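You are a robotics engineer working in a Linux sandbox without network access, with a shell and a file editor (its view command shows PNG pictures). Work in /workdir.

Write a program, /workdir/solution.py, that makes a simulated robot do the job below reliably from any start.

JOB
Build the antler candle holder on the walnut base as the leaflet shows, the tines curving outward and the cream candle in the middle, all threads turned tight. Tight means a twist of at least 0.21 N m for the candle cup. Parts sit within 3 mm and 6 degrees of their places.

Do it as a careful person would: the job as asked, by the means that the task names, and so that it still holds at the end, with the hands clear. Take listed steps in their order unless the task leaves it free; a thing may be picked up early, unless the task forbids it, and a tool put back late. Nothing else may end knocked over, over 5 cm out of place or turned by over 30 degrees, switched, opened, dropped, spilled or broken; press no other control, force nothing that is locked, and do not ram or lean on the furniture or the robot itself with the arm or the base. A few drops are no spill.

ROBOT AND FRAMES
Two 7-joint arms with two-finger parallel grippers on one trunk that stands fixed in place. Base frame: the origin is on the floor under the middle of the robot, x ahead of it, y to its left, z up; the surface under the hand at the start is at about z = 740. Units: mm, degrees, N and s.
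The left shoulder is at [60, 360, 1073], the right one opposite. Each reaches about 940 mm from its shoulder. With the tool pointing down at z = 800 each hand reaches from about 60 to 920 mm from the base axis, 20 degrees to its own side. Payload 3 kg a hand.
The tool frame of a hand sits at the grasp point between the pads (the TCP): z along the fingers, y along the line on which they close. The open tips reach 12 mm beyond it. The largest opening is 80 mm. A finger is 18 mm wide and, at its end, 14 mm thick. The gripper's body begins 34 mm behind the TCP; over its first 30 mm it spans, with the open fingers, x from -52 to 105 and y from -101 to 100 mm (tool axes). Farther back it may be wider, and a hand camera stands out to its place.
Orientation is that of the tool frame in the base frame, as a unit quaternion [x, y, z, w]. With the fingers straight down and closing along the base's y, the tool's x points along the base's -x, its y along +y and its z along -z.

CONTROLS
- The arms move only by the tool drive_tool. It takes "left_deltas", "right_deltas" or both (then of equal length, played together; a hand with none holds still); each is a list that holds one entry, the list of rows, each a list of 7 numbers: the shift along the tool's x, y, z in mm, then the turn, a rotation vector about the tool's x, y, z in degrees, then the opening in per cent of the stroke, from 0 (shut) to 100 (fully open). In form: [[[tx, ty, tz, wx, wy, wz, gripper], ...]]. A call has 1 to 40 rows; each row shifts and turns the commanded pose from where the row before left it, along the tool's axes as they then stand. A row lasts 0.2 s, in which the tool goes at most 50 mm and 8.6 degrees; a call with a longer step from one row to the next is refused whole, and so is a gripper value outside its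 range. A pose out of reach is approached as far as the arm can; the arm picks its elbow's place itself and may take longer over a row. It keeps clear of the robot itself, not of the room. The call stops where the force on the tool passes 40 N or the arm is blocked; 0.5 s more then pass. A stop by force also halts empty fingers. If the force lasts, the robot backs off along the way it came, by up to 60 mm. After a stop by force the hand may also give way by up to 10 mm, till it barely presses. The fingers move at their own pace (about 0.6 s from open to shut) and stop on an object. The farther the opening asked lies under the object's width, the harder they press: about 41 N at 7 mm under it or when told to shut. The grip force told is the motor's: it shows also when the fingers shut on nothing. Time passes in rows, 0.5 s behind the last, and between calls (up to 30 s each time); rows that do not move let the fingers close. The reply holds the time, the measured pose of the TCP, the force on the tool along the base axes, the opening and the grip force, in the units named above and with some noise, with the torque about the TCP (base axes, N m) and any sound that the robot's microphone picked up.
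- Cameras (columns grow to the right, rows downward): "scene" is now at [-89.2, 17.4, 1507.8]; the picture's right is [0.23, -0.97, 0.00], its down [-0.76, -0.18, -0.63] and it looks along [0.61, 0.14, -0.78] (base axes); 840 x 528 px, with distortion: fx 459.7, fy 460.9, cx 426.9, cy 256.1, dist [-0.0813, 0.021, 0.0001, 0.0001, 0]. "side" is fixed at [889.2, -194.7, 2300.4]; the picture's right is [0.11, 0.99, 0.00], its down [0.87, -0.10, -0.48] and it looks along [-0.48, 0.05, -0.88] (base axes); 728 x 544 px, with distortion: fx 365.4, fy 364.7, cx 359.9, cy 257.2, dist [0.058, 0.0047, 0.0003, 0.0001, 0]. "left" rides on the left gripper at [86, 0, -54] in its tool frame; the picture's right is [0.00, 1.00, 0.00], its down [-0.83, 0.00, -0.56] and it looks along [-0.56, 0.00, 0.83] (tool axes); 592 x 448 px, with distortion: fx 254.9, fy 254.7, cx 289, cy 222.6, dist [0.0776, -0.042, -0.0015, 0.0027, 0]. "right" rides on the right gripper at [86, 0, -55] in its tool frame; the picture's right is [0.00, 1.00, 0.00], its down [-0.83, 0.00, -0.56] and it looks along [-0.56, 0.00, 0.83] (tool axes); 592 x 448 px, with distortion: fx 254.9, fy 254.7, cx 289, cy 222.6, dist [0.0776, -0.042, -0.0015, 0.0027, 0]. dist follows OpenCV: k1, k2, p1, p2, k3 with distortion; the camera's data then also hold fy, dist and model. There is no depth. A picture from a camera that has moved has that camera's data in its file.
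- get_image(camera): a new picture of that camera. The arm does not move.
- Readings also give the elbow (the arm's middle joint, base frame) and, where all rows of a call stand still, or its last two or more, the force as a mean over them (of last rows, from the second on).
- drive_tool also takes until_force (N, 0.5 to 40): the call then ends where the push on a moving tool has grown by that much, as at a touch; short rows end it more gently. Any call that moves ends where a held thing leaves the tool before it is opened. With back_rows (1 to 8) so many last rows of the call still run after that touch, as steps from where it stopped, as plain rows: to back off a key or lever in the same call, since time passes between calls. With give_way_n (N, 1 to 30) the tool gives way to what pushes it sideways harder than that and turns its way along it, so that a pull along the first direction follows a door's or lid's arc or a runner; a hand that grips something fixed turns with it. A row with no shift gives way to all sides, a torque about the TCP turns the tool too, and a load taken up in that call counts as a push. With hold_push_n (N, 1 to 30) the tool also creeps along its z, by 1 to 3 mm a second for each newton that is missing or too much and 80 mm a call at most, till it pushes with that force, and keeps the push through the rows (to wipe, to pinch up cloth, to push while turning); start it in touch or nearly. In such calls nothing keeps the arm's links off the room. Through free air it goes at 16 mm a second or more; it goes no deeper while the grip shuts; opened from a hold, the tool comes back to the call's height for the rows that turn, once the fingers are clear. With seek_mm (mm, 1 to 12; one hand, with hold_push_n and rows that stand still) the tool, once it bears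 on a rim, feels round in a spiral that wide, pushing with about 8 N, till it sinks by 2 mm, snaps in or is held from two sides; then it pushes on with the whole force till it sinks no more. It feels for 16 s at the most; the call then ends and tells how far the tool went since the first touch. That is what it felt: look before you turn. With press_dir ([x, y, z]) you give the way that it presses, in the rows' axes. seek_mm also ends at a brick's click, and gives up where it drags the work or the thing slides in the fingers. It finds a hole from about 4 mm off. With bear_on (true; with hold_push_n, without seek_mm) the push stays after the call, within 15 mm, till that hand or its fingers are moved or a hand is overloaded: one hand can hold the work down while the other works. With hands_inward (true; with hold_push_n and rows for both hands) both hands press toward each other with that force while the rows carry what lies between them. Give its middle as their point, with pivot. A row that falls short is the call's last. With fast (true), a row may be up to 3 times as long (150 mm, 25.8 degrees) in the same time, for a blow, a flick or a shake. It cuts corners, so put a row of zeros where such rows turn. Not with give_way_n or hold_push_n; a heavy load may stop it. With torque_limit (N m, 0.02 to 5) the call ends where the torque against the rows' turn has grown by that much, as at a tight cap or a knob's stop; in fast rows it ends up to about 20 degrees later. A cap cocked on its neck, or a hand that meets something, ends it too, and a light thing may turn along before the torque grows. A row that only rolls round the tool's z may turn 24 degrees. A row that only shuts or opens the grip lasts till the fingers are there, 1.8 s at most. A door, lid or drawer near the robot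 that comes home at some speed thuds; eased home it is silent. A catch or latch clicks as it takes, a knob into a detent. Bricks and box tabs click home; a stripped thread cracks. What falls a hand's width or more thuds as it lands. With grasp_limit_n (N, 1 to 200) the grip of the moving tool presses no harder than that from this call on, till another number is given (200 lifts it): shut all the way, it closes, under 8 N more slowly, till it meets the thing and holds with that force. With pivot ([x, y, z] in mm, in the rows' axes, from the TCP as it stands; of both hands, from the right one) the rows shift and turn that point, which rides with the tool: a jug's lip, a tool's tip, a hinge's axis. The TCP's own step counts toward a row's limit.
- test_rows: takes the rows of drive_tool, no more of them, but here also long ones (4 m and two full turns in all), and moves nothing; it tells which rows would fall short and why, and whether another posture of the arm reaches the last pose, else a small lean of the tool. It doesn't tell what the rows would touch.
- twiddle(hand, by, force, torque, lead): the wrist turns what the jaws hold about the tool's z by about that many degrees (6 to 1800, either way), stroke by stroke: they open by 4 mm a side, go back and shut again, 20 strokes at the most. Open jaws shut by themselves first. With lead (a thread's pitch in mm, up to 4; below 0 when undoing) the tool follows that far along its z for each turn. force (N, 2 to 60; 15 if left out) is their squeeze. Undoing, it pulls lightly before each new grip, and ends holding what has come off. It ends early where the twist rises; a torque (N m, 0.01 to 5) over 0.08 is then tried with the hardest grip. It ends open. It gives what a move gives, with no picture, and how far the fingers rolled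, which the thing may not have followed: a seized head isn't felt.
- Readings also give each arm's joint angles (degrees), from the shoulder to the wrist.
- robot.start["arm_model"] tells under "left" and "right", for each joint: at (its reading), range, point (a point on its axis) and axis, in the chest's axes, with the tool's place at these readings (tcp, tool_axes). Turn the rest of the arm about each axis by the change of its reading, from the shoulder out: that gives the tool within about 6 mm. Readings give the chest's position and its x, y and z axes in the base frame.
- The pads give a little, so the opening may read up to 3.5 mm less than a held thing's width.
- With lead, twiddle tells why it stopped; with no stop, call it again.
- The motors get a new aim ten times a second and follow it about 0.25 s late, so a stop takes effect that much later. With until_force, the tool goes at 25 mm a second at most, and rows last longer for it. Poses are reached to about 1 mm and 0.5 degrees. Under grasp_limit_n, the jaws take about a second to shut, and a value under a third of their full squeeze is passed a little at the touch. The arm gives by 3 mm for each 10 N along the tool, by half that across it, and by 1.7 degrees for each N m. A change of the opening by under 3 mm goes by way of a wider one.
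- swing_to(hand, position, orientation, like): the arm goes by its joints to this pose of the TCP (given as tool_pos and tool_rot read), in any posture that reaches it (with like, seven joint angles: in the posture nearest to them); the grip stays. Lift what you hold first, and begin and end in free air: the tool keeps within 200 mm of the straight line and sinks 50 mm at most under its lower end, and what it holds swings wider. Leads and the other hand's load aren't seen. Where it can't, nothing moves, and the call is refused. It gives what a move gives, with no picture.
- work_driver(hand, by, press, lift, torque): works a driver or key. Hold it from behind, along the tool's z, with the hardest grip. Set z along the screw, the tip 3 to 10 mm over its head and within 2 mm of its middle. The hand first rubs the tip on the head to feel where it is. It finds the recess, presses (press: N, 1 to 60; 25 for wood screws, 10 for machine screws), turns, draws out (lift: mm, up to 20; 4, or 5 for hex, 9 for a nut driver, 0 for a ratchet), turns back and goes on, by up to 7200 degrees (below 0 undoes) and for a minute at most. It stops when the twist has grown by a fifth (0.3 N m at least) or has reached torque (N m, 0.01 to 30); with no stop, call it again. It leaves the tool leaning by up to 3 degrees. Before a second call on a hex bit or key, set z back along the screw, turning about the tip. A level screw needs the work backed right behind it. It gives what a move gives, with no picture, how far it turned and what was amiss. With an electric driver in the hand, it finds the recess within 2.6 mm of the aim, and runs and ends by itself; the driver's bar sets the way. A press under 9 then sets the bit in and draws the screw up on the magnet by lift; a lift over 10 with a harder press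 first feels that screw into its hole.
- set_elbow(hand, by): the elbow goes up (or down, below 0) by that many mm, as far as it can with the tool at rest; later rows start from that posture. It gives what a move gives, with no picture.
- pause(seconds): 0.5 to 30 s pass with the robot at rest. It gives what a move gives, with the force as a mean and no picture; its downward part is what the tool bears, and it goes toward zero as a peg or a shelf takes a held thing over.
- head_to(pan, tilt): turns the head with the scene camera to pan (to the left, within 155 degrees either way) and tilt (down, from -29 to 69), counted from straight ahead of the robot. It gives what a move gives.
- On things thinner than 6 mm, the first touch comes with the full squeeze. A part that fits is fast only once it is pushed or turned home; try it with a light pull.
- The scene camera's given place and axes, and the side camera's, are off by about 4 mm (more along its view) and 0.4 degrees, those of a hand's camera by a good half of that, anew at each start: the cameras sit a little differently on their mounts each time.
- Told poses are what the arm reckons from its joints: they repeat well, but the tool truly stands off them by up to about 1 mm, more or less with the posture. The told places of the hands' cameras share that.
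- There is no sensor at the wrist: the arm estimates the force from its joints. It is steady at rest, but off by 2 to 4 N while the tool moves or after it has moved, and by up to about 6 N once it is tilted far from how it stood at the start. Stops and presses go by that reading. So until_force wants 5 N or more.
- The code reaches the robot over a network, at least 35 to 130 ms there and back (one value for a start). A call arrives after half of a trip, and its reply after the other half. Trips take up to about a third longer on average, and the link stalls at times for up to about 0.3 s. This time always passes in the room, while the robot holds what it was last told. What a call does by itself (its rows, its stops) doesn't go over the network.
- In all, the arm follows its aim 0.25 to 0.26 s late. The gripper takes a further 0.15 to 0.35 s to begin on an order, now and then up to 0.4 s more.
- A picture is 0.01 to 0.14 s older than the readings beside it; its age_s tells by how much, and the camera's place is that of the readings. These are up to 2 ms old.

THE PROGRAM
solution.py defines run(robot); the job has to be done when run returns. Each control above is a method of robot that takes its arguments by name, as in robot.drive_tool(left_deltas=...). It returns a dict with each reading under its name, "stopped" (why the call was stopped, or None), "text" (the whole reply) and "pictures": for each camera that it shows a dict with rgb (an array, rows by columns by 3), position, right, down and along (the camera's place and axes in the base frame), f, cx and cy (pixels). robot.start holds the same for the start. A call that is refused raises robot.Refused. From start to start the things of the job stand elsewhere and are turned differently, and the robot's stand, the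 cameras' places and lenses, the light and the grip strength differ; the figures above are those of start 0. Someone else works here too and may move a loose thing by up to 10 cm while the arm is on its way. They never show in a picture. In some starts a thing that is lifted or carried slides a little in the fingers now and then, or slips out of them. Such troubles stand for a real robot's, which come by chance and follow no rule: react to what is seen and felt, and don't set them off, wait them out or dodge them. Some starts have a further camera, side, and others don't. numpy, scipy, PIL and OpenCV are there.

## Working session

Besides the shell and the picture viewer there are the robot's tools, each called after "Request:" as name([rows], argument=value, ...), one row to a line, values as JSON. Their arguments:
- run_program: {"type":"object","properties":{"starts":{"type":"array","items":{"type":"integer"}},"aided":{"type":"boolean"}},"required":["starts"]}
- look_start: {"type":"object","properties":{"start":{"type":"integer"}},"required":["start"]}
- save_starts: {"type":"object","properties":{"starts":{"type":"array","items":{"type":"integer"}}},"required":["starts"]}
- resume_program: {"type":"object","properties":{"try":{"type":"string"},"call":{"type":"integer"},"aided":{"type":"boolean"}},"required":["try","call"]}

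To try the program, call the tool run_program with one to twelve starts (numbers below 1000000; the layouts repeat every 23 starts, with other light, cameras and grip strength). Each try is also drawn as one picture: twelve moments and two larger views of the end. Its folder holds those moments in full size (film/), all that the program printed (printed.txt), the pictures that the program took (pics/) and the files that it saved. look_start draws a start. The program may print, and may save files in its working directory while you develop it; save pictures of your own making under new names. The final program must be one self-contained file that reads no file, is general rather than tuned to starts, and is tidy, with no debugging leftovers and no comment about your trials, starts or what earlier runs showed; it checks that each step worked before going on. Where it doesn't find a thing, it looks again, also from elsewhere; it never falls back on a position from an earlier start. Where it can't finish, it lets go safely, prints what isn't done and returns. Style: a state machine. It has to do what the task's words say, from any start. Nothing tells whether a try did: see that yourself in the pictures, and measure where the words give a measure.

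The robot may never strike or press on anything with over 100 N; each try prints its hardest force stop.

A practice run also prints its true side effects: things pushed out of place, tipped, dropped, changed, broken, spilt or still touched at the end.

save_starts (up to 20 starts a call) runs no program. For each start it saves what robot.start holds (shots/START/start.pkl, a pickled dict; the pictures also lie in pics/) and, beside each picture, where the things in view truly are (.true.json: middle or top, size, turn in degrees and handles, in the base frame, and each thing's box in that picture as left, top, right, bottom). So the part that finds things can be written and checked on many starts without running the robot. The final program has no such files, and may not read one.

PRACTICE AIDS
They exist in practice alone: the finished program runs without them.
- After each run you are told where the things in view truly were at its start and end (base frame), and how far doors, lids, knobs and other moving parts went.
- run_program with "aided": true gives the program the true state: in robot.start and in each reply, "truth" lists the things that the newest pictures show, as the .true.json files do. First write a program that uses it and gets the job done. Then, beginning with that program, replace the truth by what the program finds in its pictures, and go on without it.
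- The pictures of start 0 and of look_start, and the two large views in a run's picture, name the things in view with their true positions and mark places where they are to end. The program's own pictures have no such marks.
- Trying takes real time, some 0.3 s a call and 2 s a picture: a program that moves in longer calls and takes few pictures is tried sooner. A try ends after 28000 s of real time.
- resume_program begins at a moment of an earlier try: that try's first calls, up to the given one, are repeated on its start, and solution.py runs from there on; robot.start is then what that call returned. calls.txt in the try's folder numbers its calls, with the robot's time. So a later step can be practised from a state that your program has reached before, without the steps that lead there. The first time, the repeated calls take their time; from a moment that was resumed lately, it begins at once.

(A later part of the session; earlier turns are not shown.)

```bash
cd /workdir; mkdir -p dev v; cat > dev/mont.py <<'E'
import sys,pickle,numpy as np,cv2
def mont(ims,cols,path,scale=1.0,labels=None):
    out=[]
    for i,im in enumerate(ims):
        im=np.ascontiguousarray(im)
        if scale!=1: im=cv2.resize(im,None,fx=scale,fy=scale,interpolation=cv2.INTER_AREA if scale<1 else cv2.INTER_CUBIC)
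        else: im=im.copy()
        if labels: cv2.putText(im,str(labels[i]),(4,16),0,0.55,(255,255,0),1)
        out.append(im)
    H=max(o.shape[0] for o in out);W=max(o.shape[1] for o in out)
    rows=(len(out)+cols-1)//cols
    M=np.zeros((rows*H,cols*W,3),np.uint8)
    for i,o in enumerate(out):
        M[(i//cols)*H:(i//cols)*H+o.shape[0],(i%cols)*W:(i%cols)*W+o.shape[1]]=o
    cv2.imwrite(path,M[...,::-1])
E
python3 -c "
import sys;sys.path.insert(0,'dev')
from mont import *
import json,glob
for k in range(0,24,6):
    ims=[pickle.load(open(f'shots/{s}/start.pkl','rb'))['pictures']['scene']['rgb'] for s in range(k,k+6)]
    mont(ims,2,f'v/sc{k}.png',1,list(range(k,k+6)))
for s in range(40):
    d=pickle.load(open(f'shots/{s}/start.pkl','rb'))
    T={}
    for f in glob.glob(f'shots/{s}/pics/*.true.json'):
        for t in json.load(open(f))['things']: T[(t['name'],tuple(t['centre']))]=t
    print(s,d['left_tool_pos'],d['right_tool_pos'],d['head pan, tilt'],list(d['pictures']),d['chest position'],d['pictures']['scene']['rgb'].shape,d['pictures']['left']['rgb'].shape,d['pictures']['left']['f'],d['pictures']['scene']['f'])
    if s<24:
      for k in sorted(T): t=T[k];print('    ',t['name'],t['centre'],t['size'],t['yaw'],t['tilt'],t['foot_top_z'])
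" > v/list.txt; grep -v '^ ' v/list.txt; head -110 v/list.txt
```

```text
0 [480.0, 274.6, 1010.0] [480.5, -67.8, 996.6] [13.1, 51.0] ['scene', 'right', 'left', 'side'] [-0.1, 0.0, 1073.2] (528, 840, 3) (448, 592, 3) 254.9 459.7
1 [511.1, 428.9, 1017.9] [606.1, -18.2, 1034.0] [6.8, 48.2] ['scene', 'right', 'left', 'side'] [-0.1, -0.0, 1072.8] (528, 840, 3) (448, 592, 3) 254.9 437.4
2 [410.5, 353.5, 1049.4] [616.8, 20.7, 1094.0] [5.6, 48.7] ['scene', 'right', 'left', 'side'] [0.1, 0.0, 1073.2] (528, 840, 3) (448, 592, 3) 254.9 399.4
3 [486.7, 378.2, 1090.6] [633.6, -120.8, 1041.8] [12.8, 47.8] ['scene', 'right', 'left', 'side'] [0.1, 0.1, 1073.1] (528, 840, 3) (448, 592, 3) 254.9 422.3
4 [531.9, 345.2, 1006.3] [406.0, -62.6, 1077.3] [-1.5, 48.2] ['scene', 'right', 'left', 'side'] [-0.0, -0.1, 1072.9] (528, 840, 3) (448, 592, 3) 254.9 480.7
5 [432.1, 339.7, 1088.2] [669.1, -36.8, 1047.5] [3.5, 48.7] ['scene', 'right', 'left', 'side'] [-0.2, -0.0, 1073.0] (528, 840, 3) (448, 592, 3) 254.9 373.2
6 [411.6, 363.0, 1080.1] [517.3, -4.9, 1015.9] [14.6, 51.3] ['scene', 'right', 'left', 'side'] [-0.0, 0.1, 1073.1] (528, 840, 3) (448, 592, 3) 254.9 488.0
7 [509.1, 377.9, 1054.4] [515.1, -88.0, 1054.3] [17.3, 50.6] ['scene', 'right', 'left', 'side'] [0.1, 0.1, 1073.1] (528, 840, 3) (448, 592, 3) 254.9 454.1
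8 [463.2, 388.9, 1063.6] [480.3, -68.6, 1040.7] [5.8, 47.3] ['scene', 'right', 'left', 'side'] [0.0, 0.0, 1073.1] (528, 840, 3) (448, 592, 3) 254.9 482.4
9 [414.0, 403.4, 1079.2] [407.3, -48.0, 1056.6] [14.3, 49.4] ['scene', 'right', 'left', 'side'] [-0.2, -0.2, 1073.1] (528, 840, 3) (448, 592, 3) 254.9 464.6
10 [548.5, 403.6, 1040.2] [612.1, -130.2, 1064.3] [9.9, 47.1] ['scene', 'right', 'left', 'side'] [0.1, -0.0, 1072.9] (528, 840, 3) (448, 592, 3) 254.9 400.1
11 [536.4, 434.1, 1005.5] [480.7, -66.8, 998.1] [20.1, 49.7] ['scene', 'right', 'left', 'side'] [0.0, -0.2, 1073.1] (528, 840, 3) (448, 592, 3) 254.9 371.9
12 [552.9, 395.3, 1087.6] [547.4, 3.1, 1029.2] [24.6, 40.9] ['scene', 'right', 'left', 'side'] [0.1, -0.1, 1073.0] (528, 840, 3) (448, 592, 3) 254.9 382.0
13 [429.6, 327.7, 1005.4] [522.5, -20.9, 1035.5] [10.4, 49.4] ['scene', 'right', 'left', 'side'] [0.2, 0.0, 1073.0] (528, 840, 3) (448, 592, 3) 254.9 379.9
14 [542.2, 386.4, 1010.6] [676.0, -43.8, 1039.7] [11.8, 48.2] ['scene', 'right', 'left', 'side'] [-0.1, -0.1, 1073.0] (528, 840, 3) (448, 592, 3) 254.9 477.8
15 [456.1, 423.2, 1078.1] [482.6, -46.3, 1017.1] [14.0, 49.4] ['scene', 'right', 'left', 'side'] [0.1, 0.0, 1073.0] (528, 840, 3) (448, 592, 3) 254.9 383.7
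16 [505.1, 356.3, 1035.0] [479.5, -73.7, 1042.8] [12.0, 48.8] ['scene', 'right', 'left', 'side'] [0.2, 0.1, 1073.0] (528, 840, 3) (448, 592, 3) 254.9 441.8
17 [414.8, 464.7, 997.2] [610.8, -1.7, 1060.2] [10.5, 48.0] ['scene', 'right', 'left', 'side'] [-0.1, 0.0, 1073.2] (528, 840, 3) (448, 592, 3) 254.9 430.5
18 [479.6, 309.0, 1003.3] [408.4, -40.6, 1096.9] [13.1, 49.6] ['scene', 'right', 'left', 'side'] [0.1, 0.0, 1072.9] (528, 840, 3) (448, 592, 3) 254.9 421.8
19 [370.1, 412.7, 1102.0] [481.9, 55.3, 1022.9] [25.7, 49.2] ['scene', 'right', 'left', 'side'] [0.1, -0.1, 1073.0] (528, 840, 3) (448, 592, 3) 254.9 392.1
20 [525.8, 422.7, 1101.6] [655.5, -128.4, 1035.7] [6.2, 48.4] ['scene', 'right', 'left', 'side'] [0.0, -0.1, 1072.9] (528, 840, 3) (448, 592, 3) 254.9 366.5
21 [372.4, 381.2, 1065.2] [625.2, -102.9, 1056.2] [13.3, 50.8] ['scene', 'right', 'left', 'side'] [-0.1, -0.1, 1072.8] (528, 840, 3) (448, 592, 3) 254.9 400.4
22 [478.4, 464.3, 1032.5] [481.9, -52.3, 1010.8] [13.4, 49.6] ['scene', 'right', 'left', 'side'] [-0.1, 0.1, 1073.1] (528, 840, 3) (448, 592, 3) 254.9 403.1
23 [488.7, 300.8, 1086.3] [632.4, -141.4, 1085.0] [9.0, 51.2] ['scene', 'right', 'left', 'side'] [-0.0, 0.1, 1073.1] (528, 840, 3) (448, 592, 3) 254.9 400.0
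24 [414.9, 368.2, 1064.0] [599.9, -16.6, 1073.1] [13.6, 48.9] ['scene', 'right', 'left', 'side'] [0.2, 0.3, 1072.9] (528, 840, 3) (448, 592, 3) 254.9 366.5
25 [440.3, 383.3, 1001.5] [630.7, 10.4, 1086.1] [17.0, 50.0] ['scene', 'right', 'left', 'side'] [0.2, 0.1, 1073.1] (528, 840, 3) (448, 592, 3) 254.9 384.0
26 [552.6, 333.4, 1044.2] [406.9, -54.1, 1083.2] [16.4, 48.7] ['scene', 'right', 'left', 'side'] [-0.1, -0.0, 1072.8] (528, 840, 3) (448, 592, 3) 254.9 439.1
27 [465.2, 295.9, 1073.3] [406.3, -58.1, 1088.6] [-0.9, 48.2] ['scene', 'right', 'left', 'side'] [-0.1, 0.1, 1073.0] (528, 840, 3) (448, 592, 3) 254.9 462.9
28 [448.4, 332.6, 1037.8] [407.3, -50.2, 1079.3] [3.9, 48.8] ['scene', 'right', 'left', 'side'] [-0.1, 0.1, 1073.1] (528, 840, 3) (448, 592, 3) 254.9 481.8
29 [428.5, 365.5, 1038.7] [678.1, -42.9, 1003.6] [15.3, 51.4] ['scene', 'right', 'left', 'side'] [-0.0, -0.0, 1073.0] (528, 840, 3) (448, 592, 3) 254.9 406.5
30 [445.5, 421.1, 1019.4] [636.3, -2.0, 1086.1] [9.4, 50.1] ['scene', 'right', 'left', 'side'] [0.1, -0.0, 1073.0] (528, 840, 3) (448, 592, 3) 254.9 378.6
31 [528.1, 451.1, 1073.3] [484.5, -25.1, 1076.7] [11.2, 46.2] ['scene', 'right', 'left', 'side'] [0.0, 0.2, 1073.0] (528, 840, 3) (448, 592, 3) 254.9 445.4
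32 [421.6, 412.0, 1056.4] [698.9, -34.5, 996.7] [9.1, 49.4] ['scene', 'right', 'left', 'side'] [0.2, -0.2, 1073.0] (528, 840, 3) (448, 592, 3) 254.9 477.1
33 [481.6, 330.3, 991.9] [681.4, -128.0, 1034.4] [9.6, 48.4] ['scene', 'right', 'left', 'side'] [0.1, 0.2, 1073.0] (528, 840, 3) (448, 592, 3) 254.9 468.9
34 [464.5, 462.1, 1085.0] [589.0, -32.0, 1017.4] [29.7, 57.3] ['scene', 'right', 'left', 'side'] [0.0, -0.0, 1073.1] (528, 840, 3) (448, 592, 3) 254.9 430.0
35 [394.2, 366.9, 1028.9] [607.7, -21.8, 1053.4] [9.1, 48.7] ['scene', 'right', 'left', 'side'] [-0.0, 0.0, 1073.1] (528, 840, 3) (448, 592, 3) 254.9 486.4
36 [343.1, 342.9, 1100.8] [513.1, -32.4, 1072.7] [6.7, 48.5] ['scene', 'right', 'left', 'side'] [0.1, -0.1, 1072.8] (528, 840, 3) (448, 592, 3) 254.9 415.2
37 [508.9, 348.4, 1100.9] [483.8, -36.1, 1049.5] [15.5, 48.6] ['scene', 'right', 'left', 'side'] [0.1, 0.2, 1073.0] (528, 840, 3) (448, 592, 3) 254.9 437.4
38 [400.9, 394.8, 1042.3] [516.4, 12.1, 1030.3] [13.0, 49.2] ['scene', 'right', 'left', 'side'] [0.0, 0.0, 1072.9] (528, 840, 3) (448, 592, 3) 254.9 438.4
39 [458.9, 280.6, 1009.2] [478.5, -81.1, 1078.0] [3.6, 49.7] ['scene', 'right', 'left', 'side'] [0.1, 0.2, 1073.0] (528, 840, 3) (448, 592, 3) 254.9 380.4
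0 [480.0, 274.6, 1010.0] [480.5, -67.8, 996.6] [13.1, 51.0] ['scene', 'right', 'left', 'side'] [-0.1, 0.0, 1073.2] (528, 840, 3) (448, 592, 3) 254.9 459.7
     antler sleeve [543.0, -212.0, 757.0] [31.0, 29.0, 34.0] -150.0 0 [740.0, 774.0]
     antler sleeve [761.0, 119.0, 757.0] [31.0, 29.0, 34.0] -1.0 0 [740.0, 774.0]
     antler sleeve [866.0, -158.0, 757.0] [31.0, 29.0, 34.0] 159.0 0 [740.0, 774.0]
     antler tine [486.0, 199.0, 746.0] [18.0, 41.0, 93.0] -89.0 92 [733.0, 759.0]
     antler tine [519.0, 495.0, 746.0] [18.0, 41.0, 93.0] -129.0 92 [733.0, 759.0]
     antler tine [746.0, 249.0, 746.0] [18.0, 41.0, 93.0] -127.0 92 [733.0, 759.0]
     antler tine [803.0, 291.0, 746.0] [18.0, 41.0, 93.0] -142.0 92 [733.0, 759.0]
     candle [599.0, 370.0, 783.0] [22.0, 22.0, 77.0] 90.0 0 [745.0, 822.0]
     candle [669.0, 370.0, 783.0] [22.0, 22.0, 77.0] 90.0 0 [745.0, 822.0]
     candle [923.0, 380.0, 778.0] [22.0, 22.0, 77.0] 170.0 0 [740.0, 817.0]
     candle cup [393.0, 188.0, 756.0] [30.0, 30.0, 32.0] -50.0 0 [740.0, 772.0]
     drip pan [353.0, -5.0, 745.0] [56.0, 56.0, 11.0] 91.0 0 [740.0, 751.0]
     drip pan [498.0, 71.0, 745.0] [56.0, 56.0, 11.0] 77.0 0 [740.0, 751.0]
     drip pan [540.0, -114.0, 745.0] [56.0, 56.0, 11.0] -68.0 0 [740.0, 751.0]
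     knobbly antler crown [744.0, -187.0, 753.0] [48.0, 46.0, 26.0] 103.0 0 [740.0, 766.0]
     walnut base [624.0, 117.0, 797.0] [290.0, 95.0, 113.0] -90.0 0 [740.0, 853.0]
1 [511.1, 428.9, 1017.9] [606.1, -18.2, 1034.0] [6.8, 48.2] ['scene', 'right', 'left', 'side'] [-0.1, -0.0, 1072.8] (528, 840, 3) (448, 592, 3) 254.9 437.4
     antler sleeve [701.0, -32.0, 757.0] [31.0, 29.0, 34.0] 78.0 0 [740.0, 774.0]
     antler sleeve [716.0, 58.0, 757.0] [31.0, 29.0, 34.0] 129.0 0 [740.0, 774.0]
     antler sleeve [755.0, -4.0, 757.0] [31.0, 29.0, 34.0] 69.0 0 [740.0, 774.0]
     antler tine [389.0, 232.0, 746.0] [18.0, 41.0, 93.0] 175.0 92 [733.0, 759.0]
     antler tine [607.0, 319.0, 746.0] [18.0, 41.0, 93.0] 66.0 92 [733.0, 759.0]
     antler tine [712.0, 465.0, 793.0] [18.0, 41.0, 93.0] -180.0 3 [745.0, 841.0]
     antler tine [811.0, 490.0, 746.0] [18.0, 41.0, 93.0] 35.0 92 [733.0, 759.0]
     candle [609.0, 389.0, 783.0] [22.0, 22.0, 77.0] 85.0 0 [745.0, 822.0]
     candle [679.0, 383.0, 783.0] [22.0, 22.0, 77.0] 85.0 0 [745.0, 822.0]
     candle [748.0, 377.0, 783.0] [22.0, 22.0, 77.0] 85.0 0 [745.0, 822.0]
     candle cup [391.0, 319.0, 756.0] [30.0, 30.0, 32.0] -137.0 0 [740.0, 772.0]
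     drip pan [450.0, -149.0, 745.0] [56.0, 56.0, 11.0] 24.0 0 [740.0, 751.0]
     drip pan [474.0, 181.0, 745.0] [56.0, 56.0, 11.0] 73.0 0 [740.0, 751.0]
     drip pan [906.0, -179.0, 745.0] [56.0, 56.0, 11.0] 23.0 0 [740.0, 751.0]
     knobbly antler crown [664.0, -183.0, 753.0] [48.0, 46.0, 26.0] -119.0 0 [740.0, 766.0]
     walnut base [611.0, 105.0, 797.0] [290.0, 95.0, 113.0] -90.0 0 [740.0, 853.0]
2 [410.5, 353.5, 1049.4] [616.8, 20.7, 1094.0] [5.6, 48.7] ['scene', 'right', 'left', 'side'] [0.1, 0.0, 1073.2] (528, 840, 3) (448, 592, 3) 254.9 399.4
     antler sleeve [507.0, -140.0, 757.0] [31.0, 29.0, 34.0] -100.0 0 [740.0, 774.0]
     antler sleeve [617.0, 134.0, 757.0] [31.0, 29.0, 34.0] 98.0 0 [740.0, 774.0]
     antler sleeve [721.0, 73.0, 757.0] [31.0, 29.0, 34.0] -72.0 0 [740.0, 774.0]
     antler tine [474.0, 284.0, 746.0] [18.0, 41.0, 93.0] 85.0 92 [733.0, 759.0]
     antler tine [478.0, 485.0, 746.0] [18.0, 41.0, 93.0] 98.0 92 [733.0, 759.0]
     antler tine [645.0, 273.0, 746.0] [18.0, 41.0, 93.0] -151.0 92 [733.0, 759.0]
     antler tine [777.0, 245.0, 746.0] [18.0, 41.0, 93.0] 52.0 92 [733.0, 759.0]
     candle [599.0, 370.0, 783.0] [22.0, 22.0, 77.0] 90.0 0 [745.0, 822.0]
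     candle [669.0, 370.0, 783.0] [22.0, 22.0, 77.0] 90.0 0 [745.0, 822.0]
     candle [739.0, 370.0, 783.0] [22.0, 22.0, 77.0] 90.0 0 [745.0, 822.0]
     candle cup [834.0, 375.0, 756.0] [30.0, 30.0, 32.0] -137.0 0 [740.0, 772.0]
     drip pan [495.0, -221.0, 745.0] [56.0, 56.0, 11.0] -22.0 0 [740.0, 751.0]
     drip pan [617.0, -35.0, 745.0] [56.0, 56.0, 11.0] -75.0 0 [740.0, 751.0]
     drip pan [761.0, -182.0, 745.0] [56.0, 56.0, 11.0] -132.0 0 [740.0, 751.0]
     knobbly antler crown [703.0, -63.0, 753.0] [48.0, 46.0, 26.0] 75.0 0 [740.0, 766.0]
     walnut base [472.0, 85.0, 797.0] [290.0, 95.0, 113.0] -75.0 0 [740.0, 853.0]
3 [486.7, 378.2, 1090.6] [633.6, -120.8, 1041.8] [12.8, 47.8] ['scene', 'right', 'left', 'side'] [0.1, 0.1, 1073.1] (528, 840, 3) (448, 592, 3) 254.9 422.3
     antler sleeve [512.0, 17.0, 757.0] [31.0, 29.0, 34.0] -47.0 0 [740.0, 774.0]
     antler sleeve [717.0, -210.0, 757.0] [31.0, 29.0, 34.0] -113.0 0 [740.0, 774.0]
     antler sleeve [746.0, -24.0, 757.0] [31.0, 29.0, 34.0] -48.0 0 [740.0, 774.0]
     antler tine [459.0, 477.0, 746.0] [18.0, 41.0, 93.0] -101.0 92 [733.0, 759.0]
     antler tine [530.0, 243.0, 746.0] [18.0, 41.0, 93.0] -144.0 92 [733.0, 759.0]
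     antler tine [726.0, 497.0, 746.0] [18.0, 41.0, 93.0] -11.0 92 [733.0, 759.0]
     antler tine [864.0, 428.0, 746.0] [18.0, 41.0, 93.0] -51.0 92 [733.0, 759.0]
     candle [546.0, 334.0, 783.0] [22.0, 22.0, 77.0] 90.0 0 [745.0, 822.0]
     candle [616.0, 334.0, 783.0] [22.0, 22.0, 77.0] 90.0 0 [745.0, 822.0]
     candle [741.0, 277.0, 778.0] [22.0, 22.0, 77.0] -160.0 0 [740.0, 817.0]
     candle cup [765.0, 118.0, 756.0] [30.0, 30.0, 32.0] -73.0 0 [740.0, 772.0]
     drip pan [488.0, -91.0, 745.0] [56.0, 56.0, 11.0] -134.0 0 [740.0, 751.0]
     drip pan [697.0, -102.0, 745.0] [56.0, 56.0, 11.0] 168.0 0 [740.0, 751.0]
     drip pan [800.0, -137.0, 745.0] [56.0, 56.0, 11.0] -104.0 0 [740.0, 751.0]
     knobbly antler crown [632.0, -181.0, 753.0] [48.0, 46.0, 26.0] -26.0 0 [740.0, 766.0]
     walnut base [624.0, 117.0, 797.0] [290.0, 95.0, 113.0] -90.0 0 [740.0, 853.0]
4 [531.9, 345.2, 1006.3] [406.0, -62.6, 1077.3] [-1.5, 48.2] ['scene', 'right', 'left', 'side'] [-0.0, -0.1, 1072.9] (528, 840, 3) (448, 592, 3) 254.9 480.7
     antler sleeve [509.0, -89.0, 757.0] [31.0, 29.0, 34.0] -175.0 0 [740.0, 774.0]
     antler sleeve [716.0, -57.0, 757.0] [31.0, 29.0, 34.0] -137.0 0 [740.0, 774.0]
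     antler sleeve [853.0, -231.0, 757.0] [31.0, 29.0, 34.0] -75.0 0 [740.0, 774.0]
     antler tine [498.0, 197.0, 746.0] [18.0, 41.0, 93.0] -73.0 92 [733.0, 759.0]
     antler tine [531.0, 167.0, 746.0] [18.0, 41.0, 93.0] 90.0 92 [733.0, 759.0]
     antler tine [830.0, 326.0, 755.0] [18.0, 41.0, 93.0] 133.0 108 [721.0, 789.0]
     antler tine [902.0, 417.0, 746.0] [18.0, 41.0, 93.0] -7.0 92 [733.0, 759.0]
     candle [635.0, 339.0, 783.0] [22.0, 22.0, 77.0] 93.0 0 [745.0, 822.0]
     candle [704.0, 343.0, 783.0] [22.0, 22.0, 77.0] 93.0 0 [745.0, 822.0]
     candle [746.0, 487.0, 778.0] [22.0, 22.0, 77.0] 45.0 0 [740.0, 817.0]
     candle cup [529.0, 275.0, 756.0] [30.0, 30.0, 32.0] 80.0 0 [740.0, 772.0]
     drip pan [452.0, -241.0, 745.0] [56.0, 56.0, 11.0] -113.0 0 [740.0, 751.0]
     drip pan [520.0, 81.0, 745.0] [56.0, 56.0, 11.0] 141.0 0 [740.0, 751.0]
     drip pan [621.0, -170.0, 745.0] [56.0, 56.0, 11.0] -20.0 0 [740.0, 751.0]
     knobbly antler crown [802.0, -1.0, 753.0] [48.0, 46.0, 26.0] -63.0 0 [740.0, 766.0]
     walnut base [678.0, 142.0, 797.0] [290.0, 95.0, 113.0] -90.0 0 [740.0, 853.0]
5 [432.1, 339.7, 1088.2] [669.1, -36.8, 1047.5] [3.5, 48.7] ['scene', 'right', 'left', 'side'] [-0.2, -0.0, 1073.0] (528, 840, 3) (448, 592, 3) 254.9 373.2
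     antler sleeve [518.0, -9.0, 757.0] [31.0, 29.0, 34.0] 40.0 0 [740.0, 774.0]
     antler sleeve [754.0, -177.0, 757.0] [31.0, 29.0, 34.0] -169.0 0 [740.0, 774.0]
     antler sleeve [789.0, 126.0, 757.0] [31.0, 29.0, 34.0] 71.0 0 [740.0, 774.0]
     antler tine [470.0, 351.0, 746.0] [18.0, 41.0, 93.0] -17.0 92 [733.0, 759.0]
     antler tine [547.0, 125.0, 746.0] [18.0, 41.0, 93.0] -36.0 92 [733.0, 759.0]
     antler tine [796.0, 525.0, 746.0] [18.0, 41.0, 93.0] 36.0 92 [733.0, 759.0]
     antler tine [877.0, 408.0, 746.0] [18.0, 41.0, 93.0] 156.0 92 [733.0, 759.0]
     candle [533.0, 346.0, 783.0] [22.0, 22.0, 77.0] 90.0 0 [745.0, 822.0]
     candle [603.0, 346.0, 783.0] [22.0, 22.0, 77.0] 90.0 0 [745.0, 822.0]
     candle [791.0, 416.0, 778.0] [22.0, 22.0, 77.0] -160.0 0 [740.0, 817.0]
     candle cup [748.0, 206.0, 756.0] [30.0, 30.0, 32.0] 122.0 0 [740.0, 772.0]
     drip pan [440.0, 157.0, 745.0] [56.0, 56.0, 11.0] -153.0 0 [740.0, 751.0]
     drip pan [452.0, -222.0, 745.0] [56.0, 56.0, 11.0] 57.0 0 [740.0, 751.0]
     drip pan [656.0, -127.0, 745.0] [56.0, 56.0, 11.0] 57.0 0 [740.0, 751.0]
     knobbly antler crown [568.0, -83.0, 753.0] [48.0, 46.0, 26.0] -104.0 0 [740.0, 766.0]
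     walnut base [649.0, 142.0, 797.0] [290.0, 95.0, 113.0] -91.0 0 [740.0, 853.0]
6 [411.6, 363.0, 1080.1] [517.3, -4.9, 1015.9] [14.6, 51.3] ['scene', 'right', 'left', 'side'] [-0.0, 0.1, 1073.1] (528, 840, 3) (448, 592, 3) 254.9 488.0
     antler sleeve [493.0, -104.0, 757.0] [31.0, 29.0, 34.0] 5.0 0 [740.0, 774.0]
     antler sleeve [745.0, -75.0, 757.0] [31.0, 29.0, 34.0] -178.0 0 [740.0, 774.0]
     antler sleeve [750.0, 102.0, 757.0] [31.0, 29.0, 34.0] -8.0 0 [740.0, 774.0]
     antler tine [477.0, 269.0, 746.0] [18.0, 41.0, 93.0] -108.0 92 [733.0, 759.0]
     antler tine [564.0, 133.0, 746.0] [18.0, 41.0, 93.0] -171.0 92 [733.0, 759.0]
     antler tine [788.0, 483.0, 746.0] [18.0, 41.0, 93.0] 21.0 92 [733.0, 759.0]
     antler tine [864.0, 390.0, 746.0] [18.0, 41.0, 93.0] -42.0 92 [733.0, 759.0]
```

View /workdir/v/sc0.png

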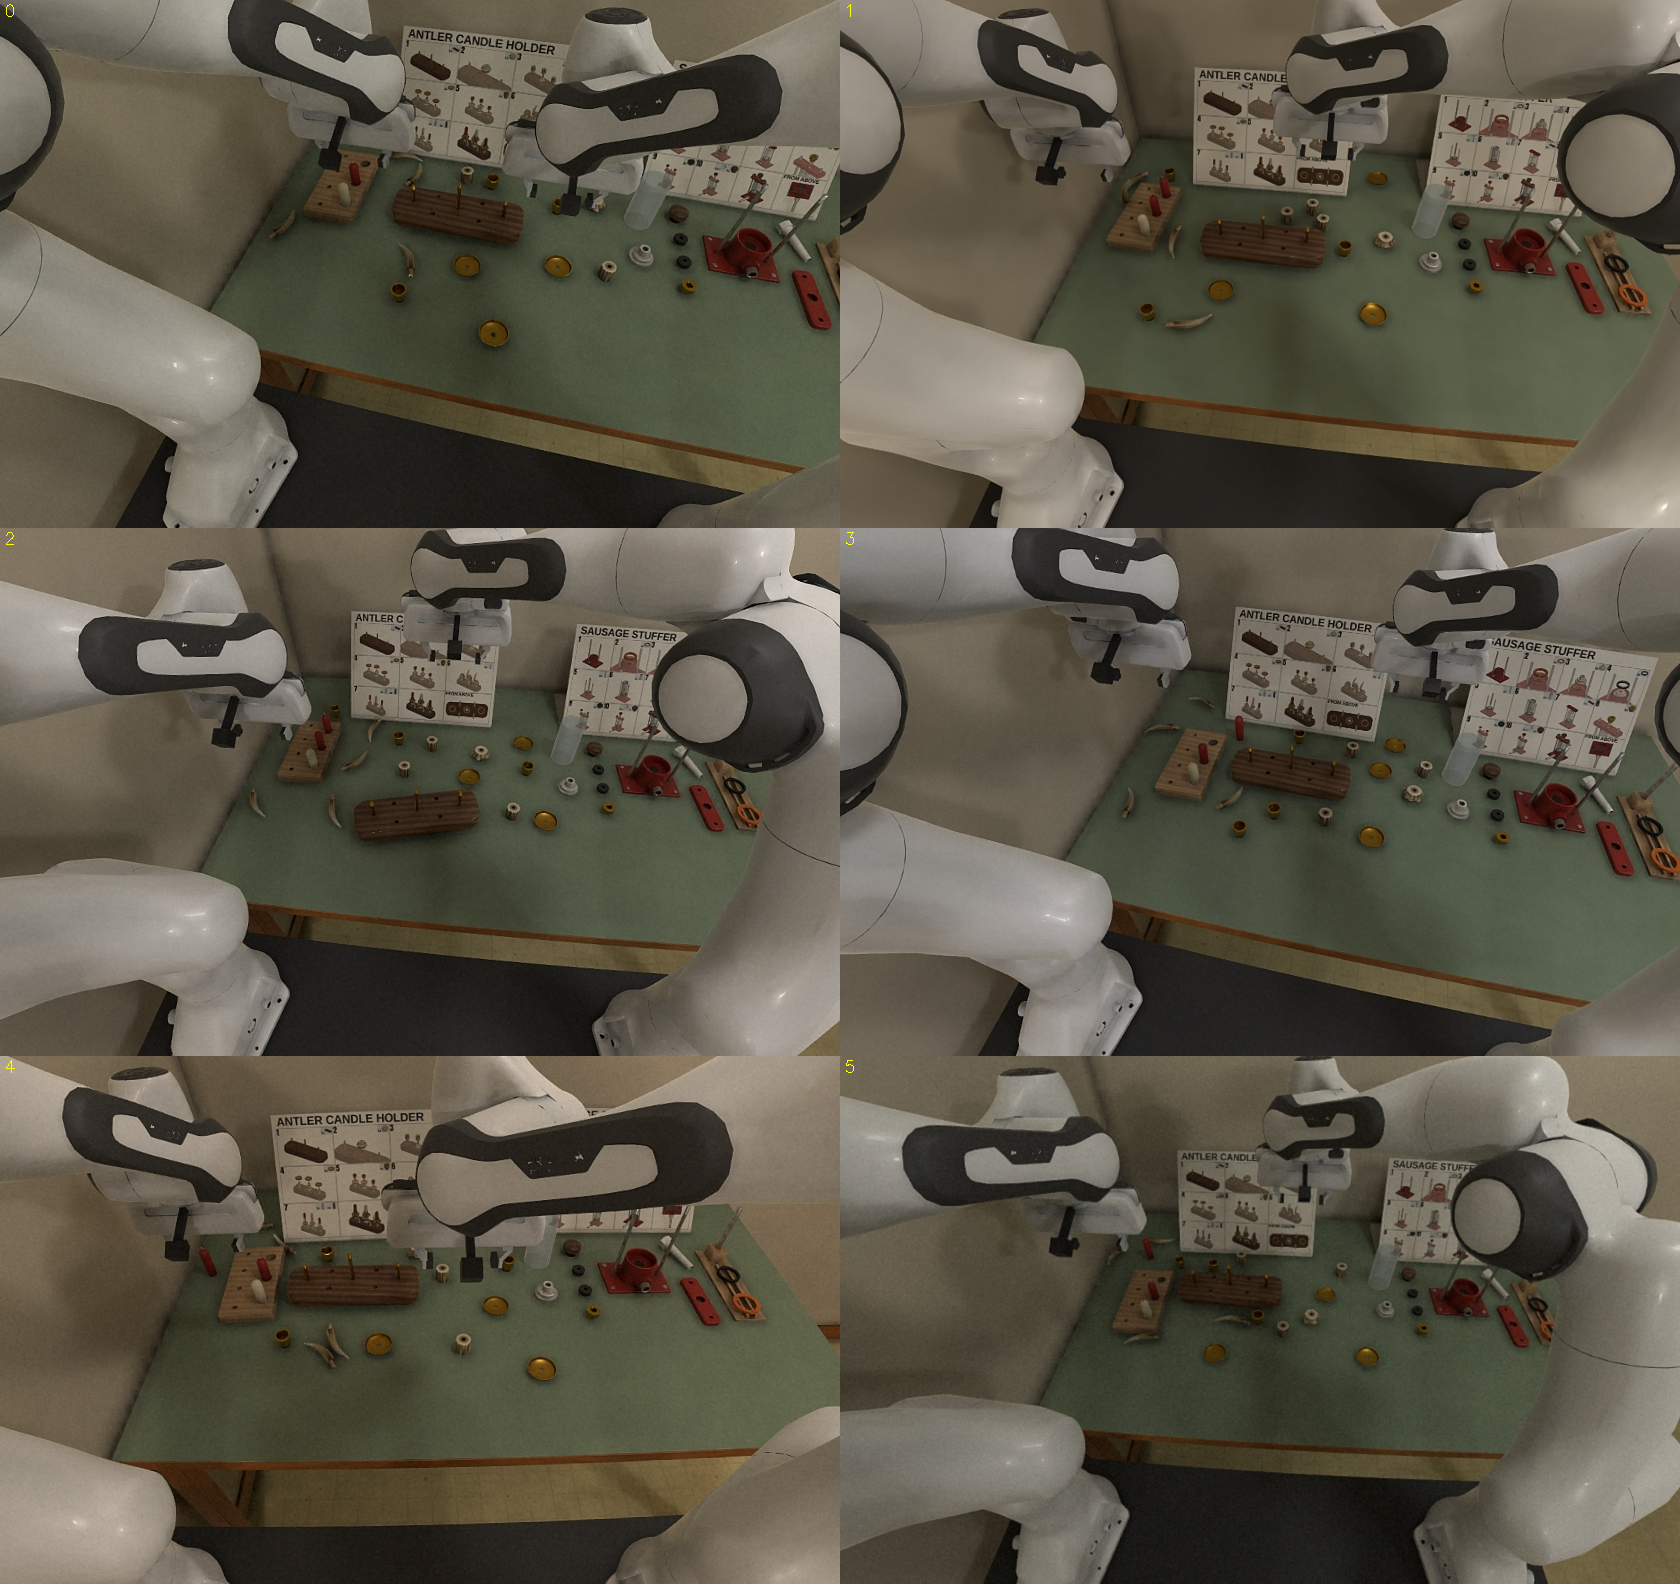

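```bash
cd /workdir; cat > dev/geo.py <<'E'
import numpy as np,cv2,json,glob,pickle
def KD(p): return np.array([[p['f'],0,p['cx']],[0,p.get('fy',p['f']),p['cy']],[0,0,1.]]),np.array(p.get('dist',np.zeros(5)),float)
def proj(p,P):
    P=np.asarray(P,float); d=P-np.array(p['position'])
    z=d@np.array(p['along']);x=d@np.array(p['right'])/z;y=d@np.array(p['down'])/z
    k1,k2,p1,p2,k3=p['dist'];r=x*x+y*y;s=1+k1*r+k2*r*r+k3*r**3
    u=x*s+2*p1*x*y+p2*(r+2*x*x);v=y*s+p1*(r+2*y*y)+2*p2*x*y
    o=np.stack([p['f']*u+p['cx'],p['fy']*v+p['cy']],-1)
    o[(z<1)|(r>2.6)]=-1000
    return o
def ortho(p,x0,x1,y0,y1,z,res=1):
    xs=np.arange(x1,x0,-res);ys=np.arange(y1,y0,-res)
    X,Y=np.meshgrid(xs,ys,indexing='ij')
    uv=proj(p,np.stack([X,Y,X*0+z],-1)).astype(np.float32)
    return cv2.remap(p['rgb'],uv[...,0],uv[...,1],cv2.INTER_CUBIC)
def truth(s):
    T={}
    for f in glob.glob(f'/workdir/shots/{s}/pics/*.true.json'):
        for t in json.load(open(f))['things']: T[(t['name'],tuple(t['centre']))]=t
    return [T[k] for k in sorted(T)]
def start(s): return pickle.load(open(f'/workdir/shots/{s}/start.pkl','rb'))
def loadpic(f):
    p=json.load(open(f.replace('.png','.json')))
    p={k:(np.array(v) if isinstance(v,list) else v) for k,v in p.items()}
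    p['rgb']=cv2.imread(f)[...,::-1].copy();return p
E
python3 -c "
import sys;sys.path.insert(0,'dev')
from mont import *
from geo import *
for k in (0,12):
    ims=[np.clip(ortho(start(s)['pictures']['side'],200,1150,-500,700,742,2.2)*1.5,0,255).astype(np.uint8) for s in range(k,k+12)]
    mont(ims,3,f'v/si{k}.png',1,list(range(k,k+12)))
import collections
R=collections.defaultdict(list)
for s in range(40):
    T=truth(s)
    print(s,dict(collections.Counter(t['name'] for t in T)).values(),[(t['name'],t['centre'],t['yaw'],t['tilt']) for t in T if t['name']=='walnut base' or (t['tilt'] not in (0,92)) or (t['tilt']!=0 and 'tine' not in t['name'])])
    for t in T: R[t['name']].append(t['centre']+t['size'])
for n in R: print(n,np.min(R[n],0),np.max(R[n],0))
"
```

```text
0 dict_values([3, 4, 3, 1, 3, 1, 1]) [('walnut base', [624.0, 117.0, 797.0], -90.0, 0)]
1 dict_values([3, 4, 3, 1, 3, 1, 1]) [('antler tine', [712.0, 465.0, 793.0], -180.0, 3), ('walnut base', [611.0, 105.0, 797.0], -90.0, 0)]
2 dict_values([3, 4, 3, 1, 3, 1, 1]) [('walnut base', [472.0, 85.0, 797.0], -75.0, 0)]
3 dict_values([3, 4, 3, 1, 3, 1, 1]) [('walnut base', [624.0, 117.0, 797.0], -90.0, 0)]
4 dict_values([3, 4, 3, 1, 3, 1, 1]) [('antler tine', [830.0, 326.0, 755.0], 133.0, 108), ('walnut base', [678.0, 142.0, 797.0], -90.0, 0)]
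5 dict_values([3, 4, 3, 1, 3, 1, 1]) [('walnut base', [649.0, 142.0, 797.0], -91.0, 0)]
6 dict_values([3, 4, 3, 1, 3, 1, 1]) [('walnut base', [646.0, 130.0, 797.0], -97.0, 0)]
7 dict_values([3, 4, 3, 1, 3, 1, 1]) [('antler tine', [560.0, 503.0, 747.0], 47.0, 93), ('walnut base', [624.0, 167.0, 797.0], -90.0, 0)]
8 dict_values([3, 4, 3, 1, 3, 1, 1]) [('walnut base', [581.0, 246.0, 797.0], 174.0, 0)]
9 dict_values([3, 4, 3, 1, 3, 1, 1]) [('walnut base', [646.0, 104.0, 797.0], -89.0, 0)]
10 dict_values([3, 4, 3, 1, 3, 1, 1]) [('walnut base', [618.0, 165.0, 797.0], -91.0, 0)]
11 dict_values([3, 4, 3, 1, 3, 1, 1]) [('walnut base', [624.0, 217.0, 797.0], -90.0, 0)]
12 dict_values([3, 4, 3, 1, 3, 1, 1]) [('walnut base', [596.0, 84.0, 797.0], -85.0, 0)]
13 dict_values([3, 4, 3, 1, 3, 1, 1]) [('walnut base', [624.0, 117.0, 797.0], -90.0, 0)]
14 dict_values([3, 4, 3, 1, 3, 1, 1]) [('walnut base', [648.0, 106.0, 797.0], -89.0, 0)]
15 dict_values([3, 4, 3, 1, 3, 1, 1]) [('walnut base', [499.0, 158.0, 797.0], 2.0, 0)]
16 dict_values([3, 4, 3, 1, 3, 1, 1]) [('walnut base', [609.0, 105.0, 797.0], -91.0, 0)]
17 dict_values([3, 4, 3, 1, 3, 1, 1]) [('walnut base', [597.0, 196.0, 797.0], -174.0, 0)]
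18 dict_values([3, 4, 3, 1, 3, 1, 1]) [('walnut base', [507.0, 102.0, 797.0], -177.0, 0)]
19 dict_values([3, 4, 3, 1, 3, 1, 1]) [('walnut base', [592.0, 357.0, 797.0], -91.0, 0)]
20 dict_values([3, 4, 3, 1, 3, 1, 1]) [('antler tine', [467.0, 322.0, 750.0], -92.0, 101), ('antler tine', [712.0, 518.0, 754.0], -94.0, 106), ('walnut base', [631.0, 164.0, 797.0], -4.0, 0)]
21 dict_values([3, 4, 3, 1, 3, 1, 1]) [('antler tine', [735.0, 653.0, 746.0], 95.0, 125), ('walnut base', [662.0, 238.0, 797.0], -111.0, 0)]
22 dict_values([3, 4, 3, 1, 3, 1, 1]) [('walnut base', [612.0, 192.0, 797.0], -93.0, 0)]
23 dict_values([3, 4, 3, 1, 3, 1, 1]) [('walnut base', [624.0, 117.0, 797.0], -90.0, 0)]
24 dict_values([3, 4, 3, 1, 3, 1, 1]) [('antler tine', [712.0, 465.0, 793.0], -180.0, 3), ('walnut base', [611.0, 105.0, 797.0], -90.0, 0)]
25 dict_values([3, 4, 3, 1, 3, 1, 1]) [('walnut base', [472.0, 85.0, 797.0], -75.0, 0)]
26 dict_values([3, 4, 3, 1, 3, 1, 1]) [('walnut base', [624.0, 117.0, 797.0], -90.0, 0)]
27 dict_values([3, 4, 3, 1, 3, 1, 1]) [('antler tine', [830.0, 326.0, 755.0], 133.0, 108), ('walnut base', [678.0, 142.0, 797.0], -90.0, 0)]
28 dict_values([3, 4, 3, 1, 3, 1, 1]) [('walnut base', [649.0, 142.0, 797.0], -91.0, 0)]
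29 dict_values([3, 4, 3, 1, 3, 1, 1]) [('walnut base', [646.0, 130.0, 797.0], -97.0, 0)]
30 dict_values([3, 4, 3, 1, 3, 1, 1]) [('antler tine', [560.0, 502.0, 747.0], 47.0, 93), ('walnut base', [624.0, 167.0, 797.0], -90.0, 0)]
31 dict_values([3, 4, 3, 1, 3, 1, 1]) [('walnut base', [581.0, 246.0, 797.0], 174.0, 0)]
32 dict_values([3, 4, 3, 1, 3, 1, 1]) [('walnut base', [646.0, 104.0, 797.0], -89.0, 0)]
33 dict_values([3, 4, 3, 1, 3, 1, 1]) [('walnut base', [618.0, 165.0, 797.0], -91.0, 0)]
34 dict_values([3, 4, 3, 1, 3, 1, 1]) [('walnut base', [624.0, 217.0, 797.0], -90.0, 0)]
35 dict_values([3, 4, 3, 1, 3, 1, 1]) [('walnut base', [596.0, 84.0, 797.0], -85.0, 0)]
36 dict_values([3, 4, 3, 1, 3, 1, 1]) [('walnut base', [624.0, 117.0, 797.0], -90.0, 0)]
37 dict_values([3, 4, 3, 1, 3, 1, 1]) [('walnut base', [648.0, 106.0, 797.0], -89.0, 0)]
38 dict_values([3, 4, 3, 1, 3, 1, 1]) [('walnut base', [499.0, 158.0, 797.0], 2.0, 0)]
39 dict_values([3, 4, 3, 1, 3, 1, 1]) [('walnut base', [609.0, 105.0, 797.0], -91.0, 0)]
antler sleeve [ 377. -231.  757.   31.   29.   34.] [900. 144. 757.  31.  29.  34.]
antler tine [360. 104. 746.  18.  41.  93.] [920. 718. 793.  18.  41.  93.]
candle [421. 247. 778.  22.  22.  77.] [923. 601. 783.  22.  22.  77.]
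candle cup [391. -21. 756.  30.  30.  32.] [913. 531. 756.  30.  30.  32.]
drip pan [ 343. -259.  745.   56.   56.   11.] [906. 267. 745.  56.  56.  11.]
knobbly antler crown [ 382. -295.  753.   48.   46.   26.] [880.  50. 753.  48.  46.  26.]
walnut base [472.  84. 797. 290.  95. 113.] [678. 357. 797. 290.  95. 113.]
```

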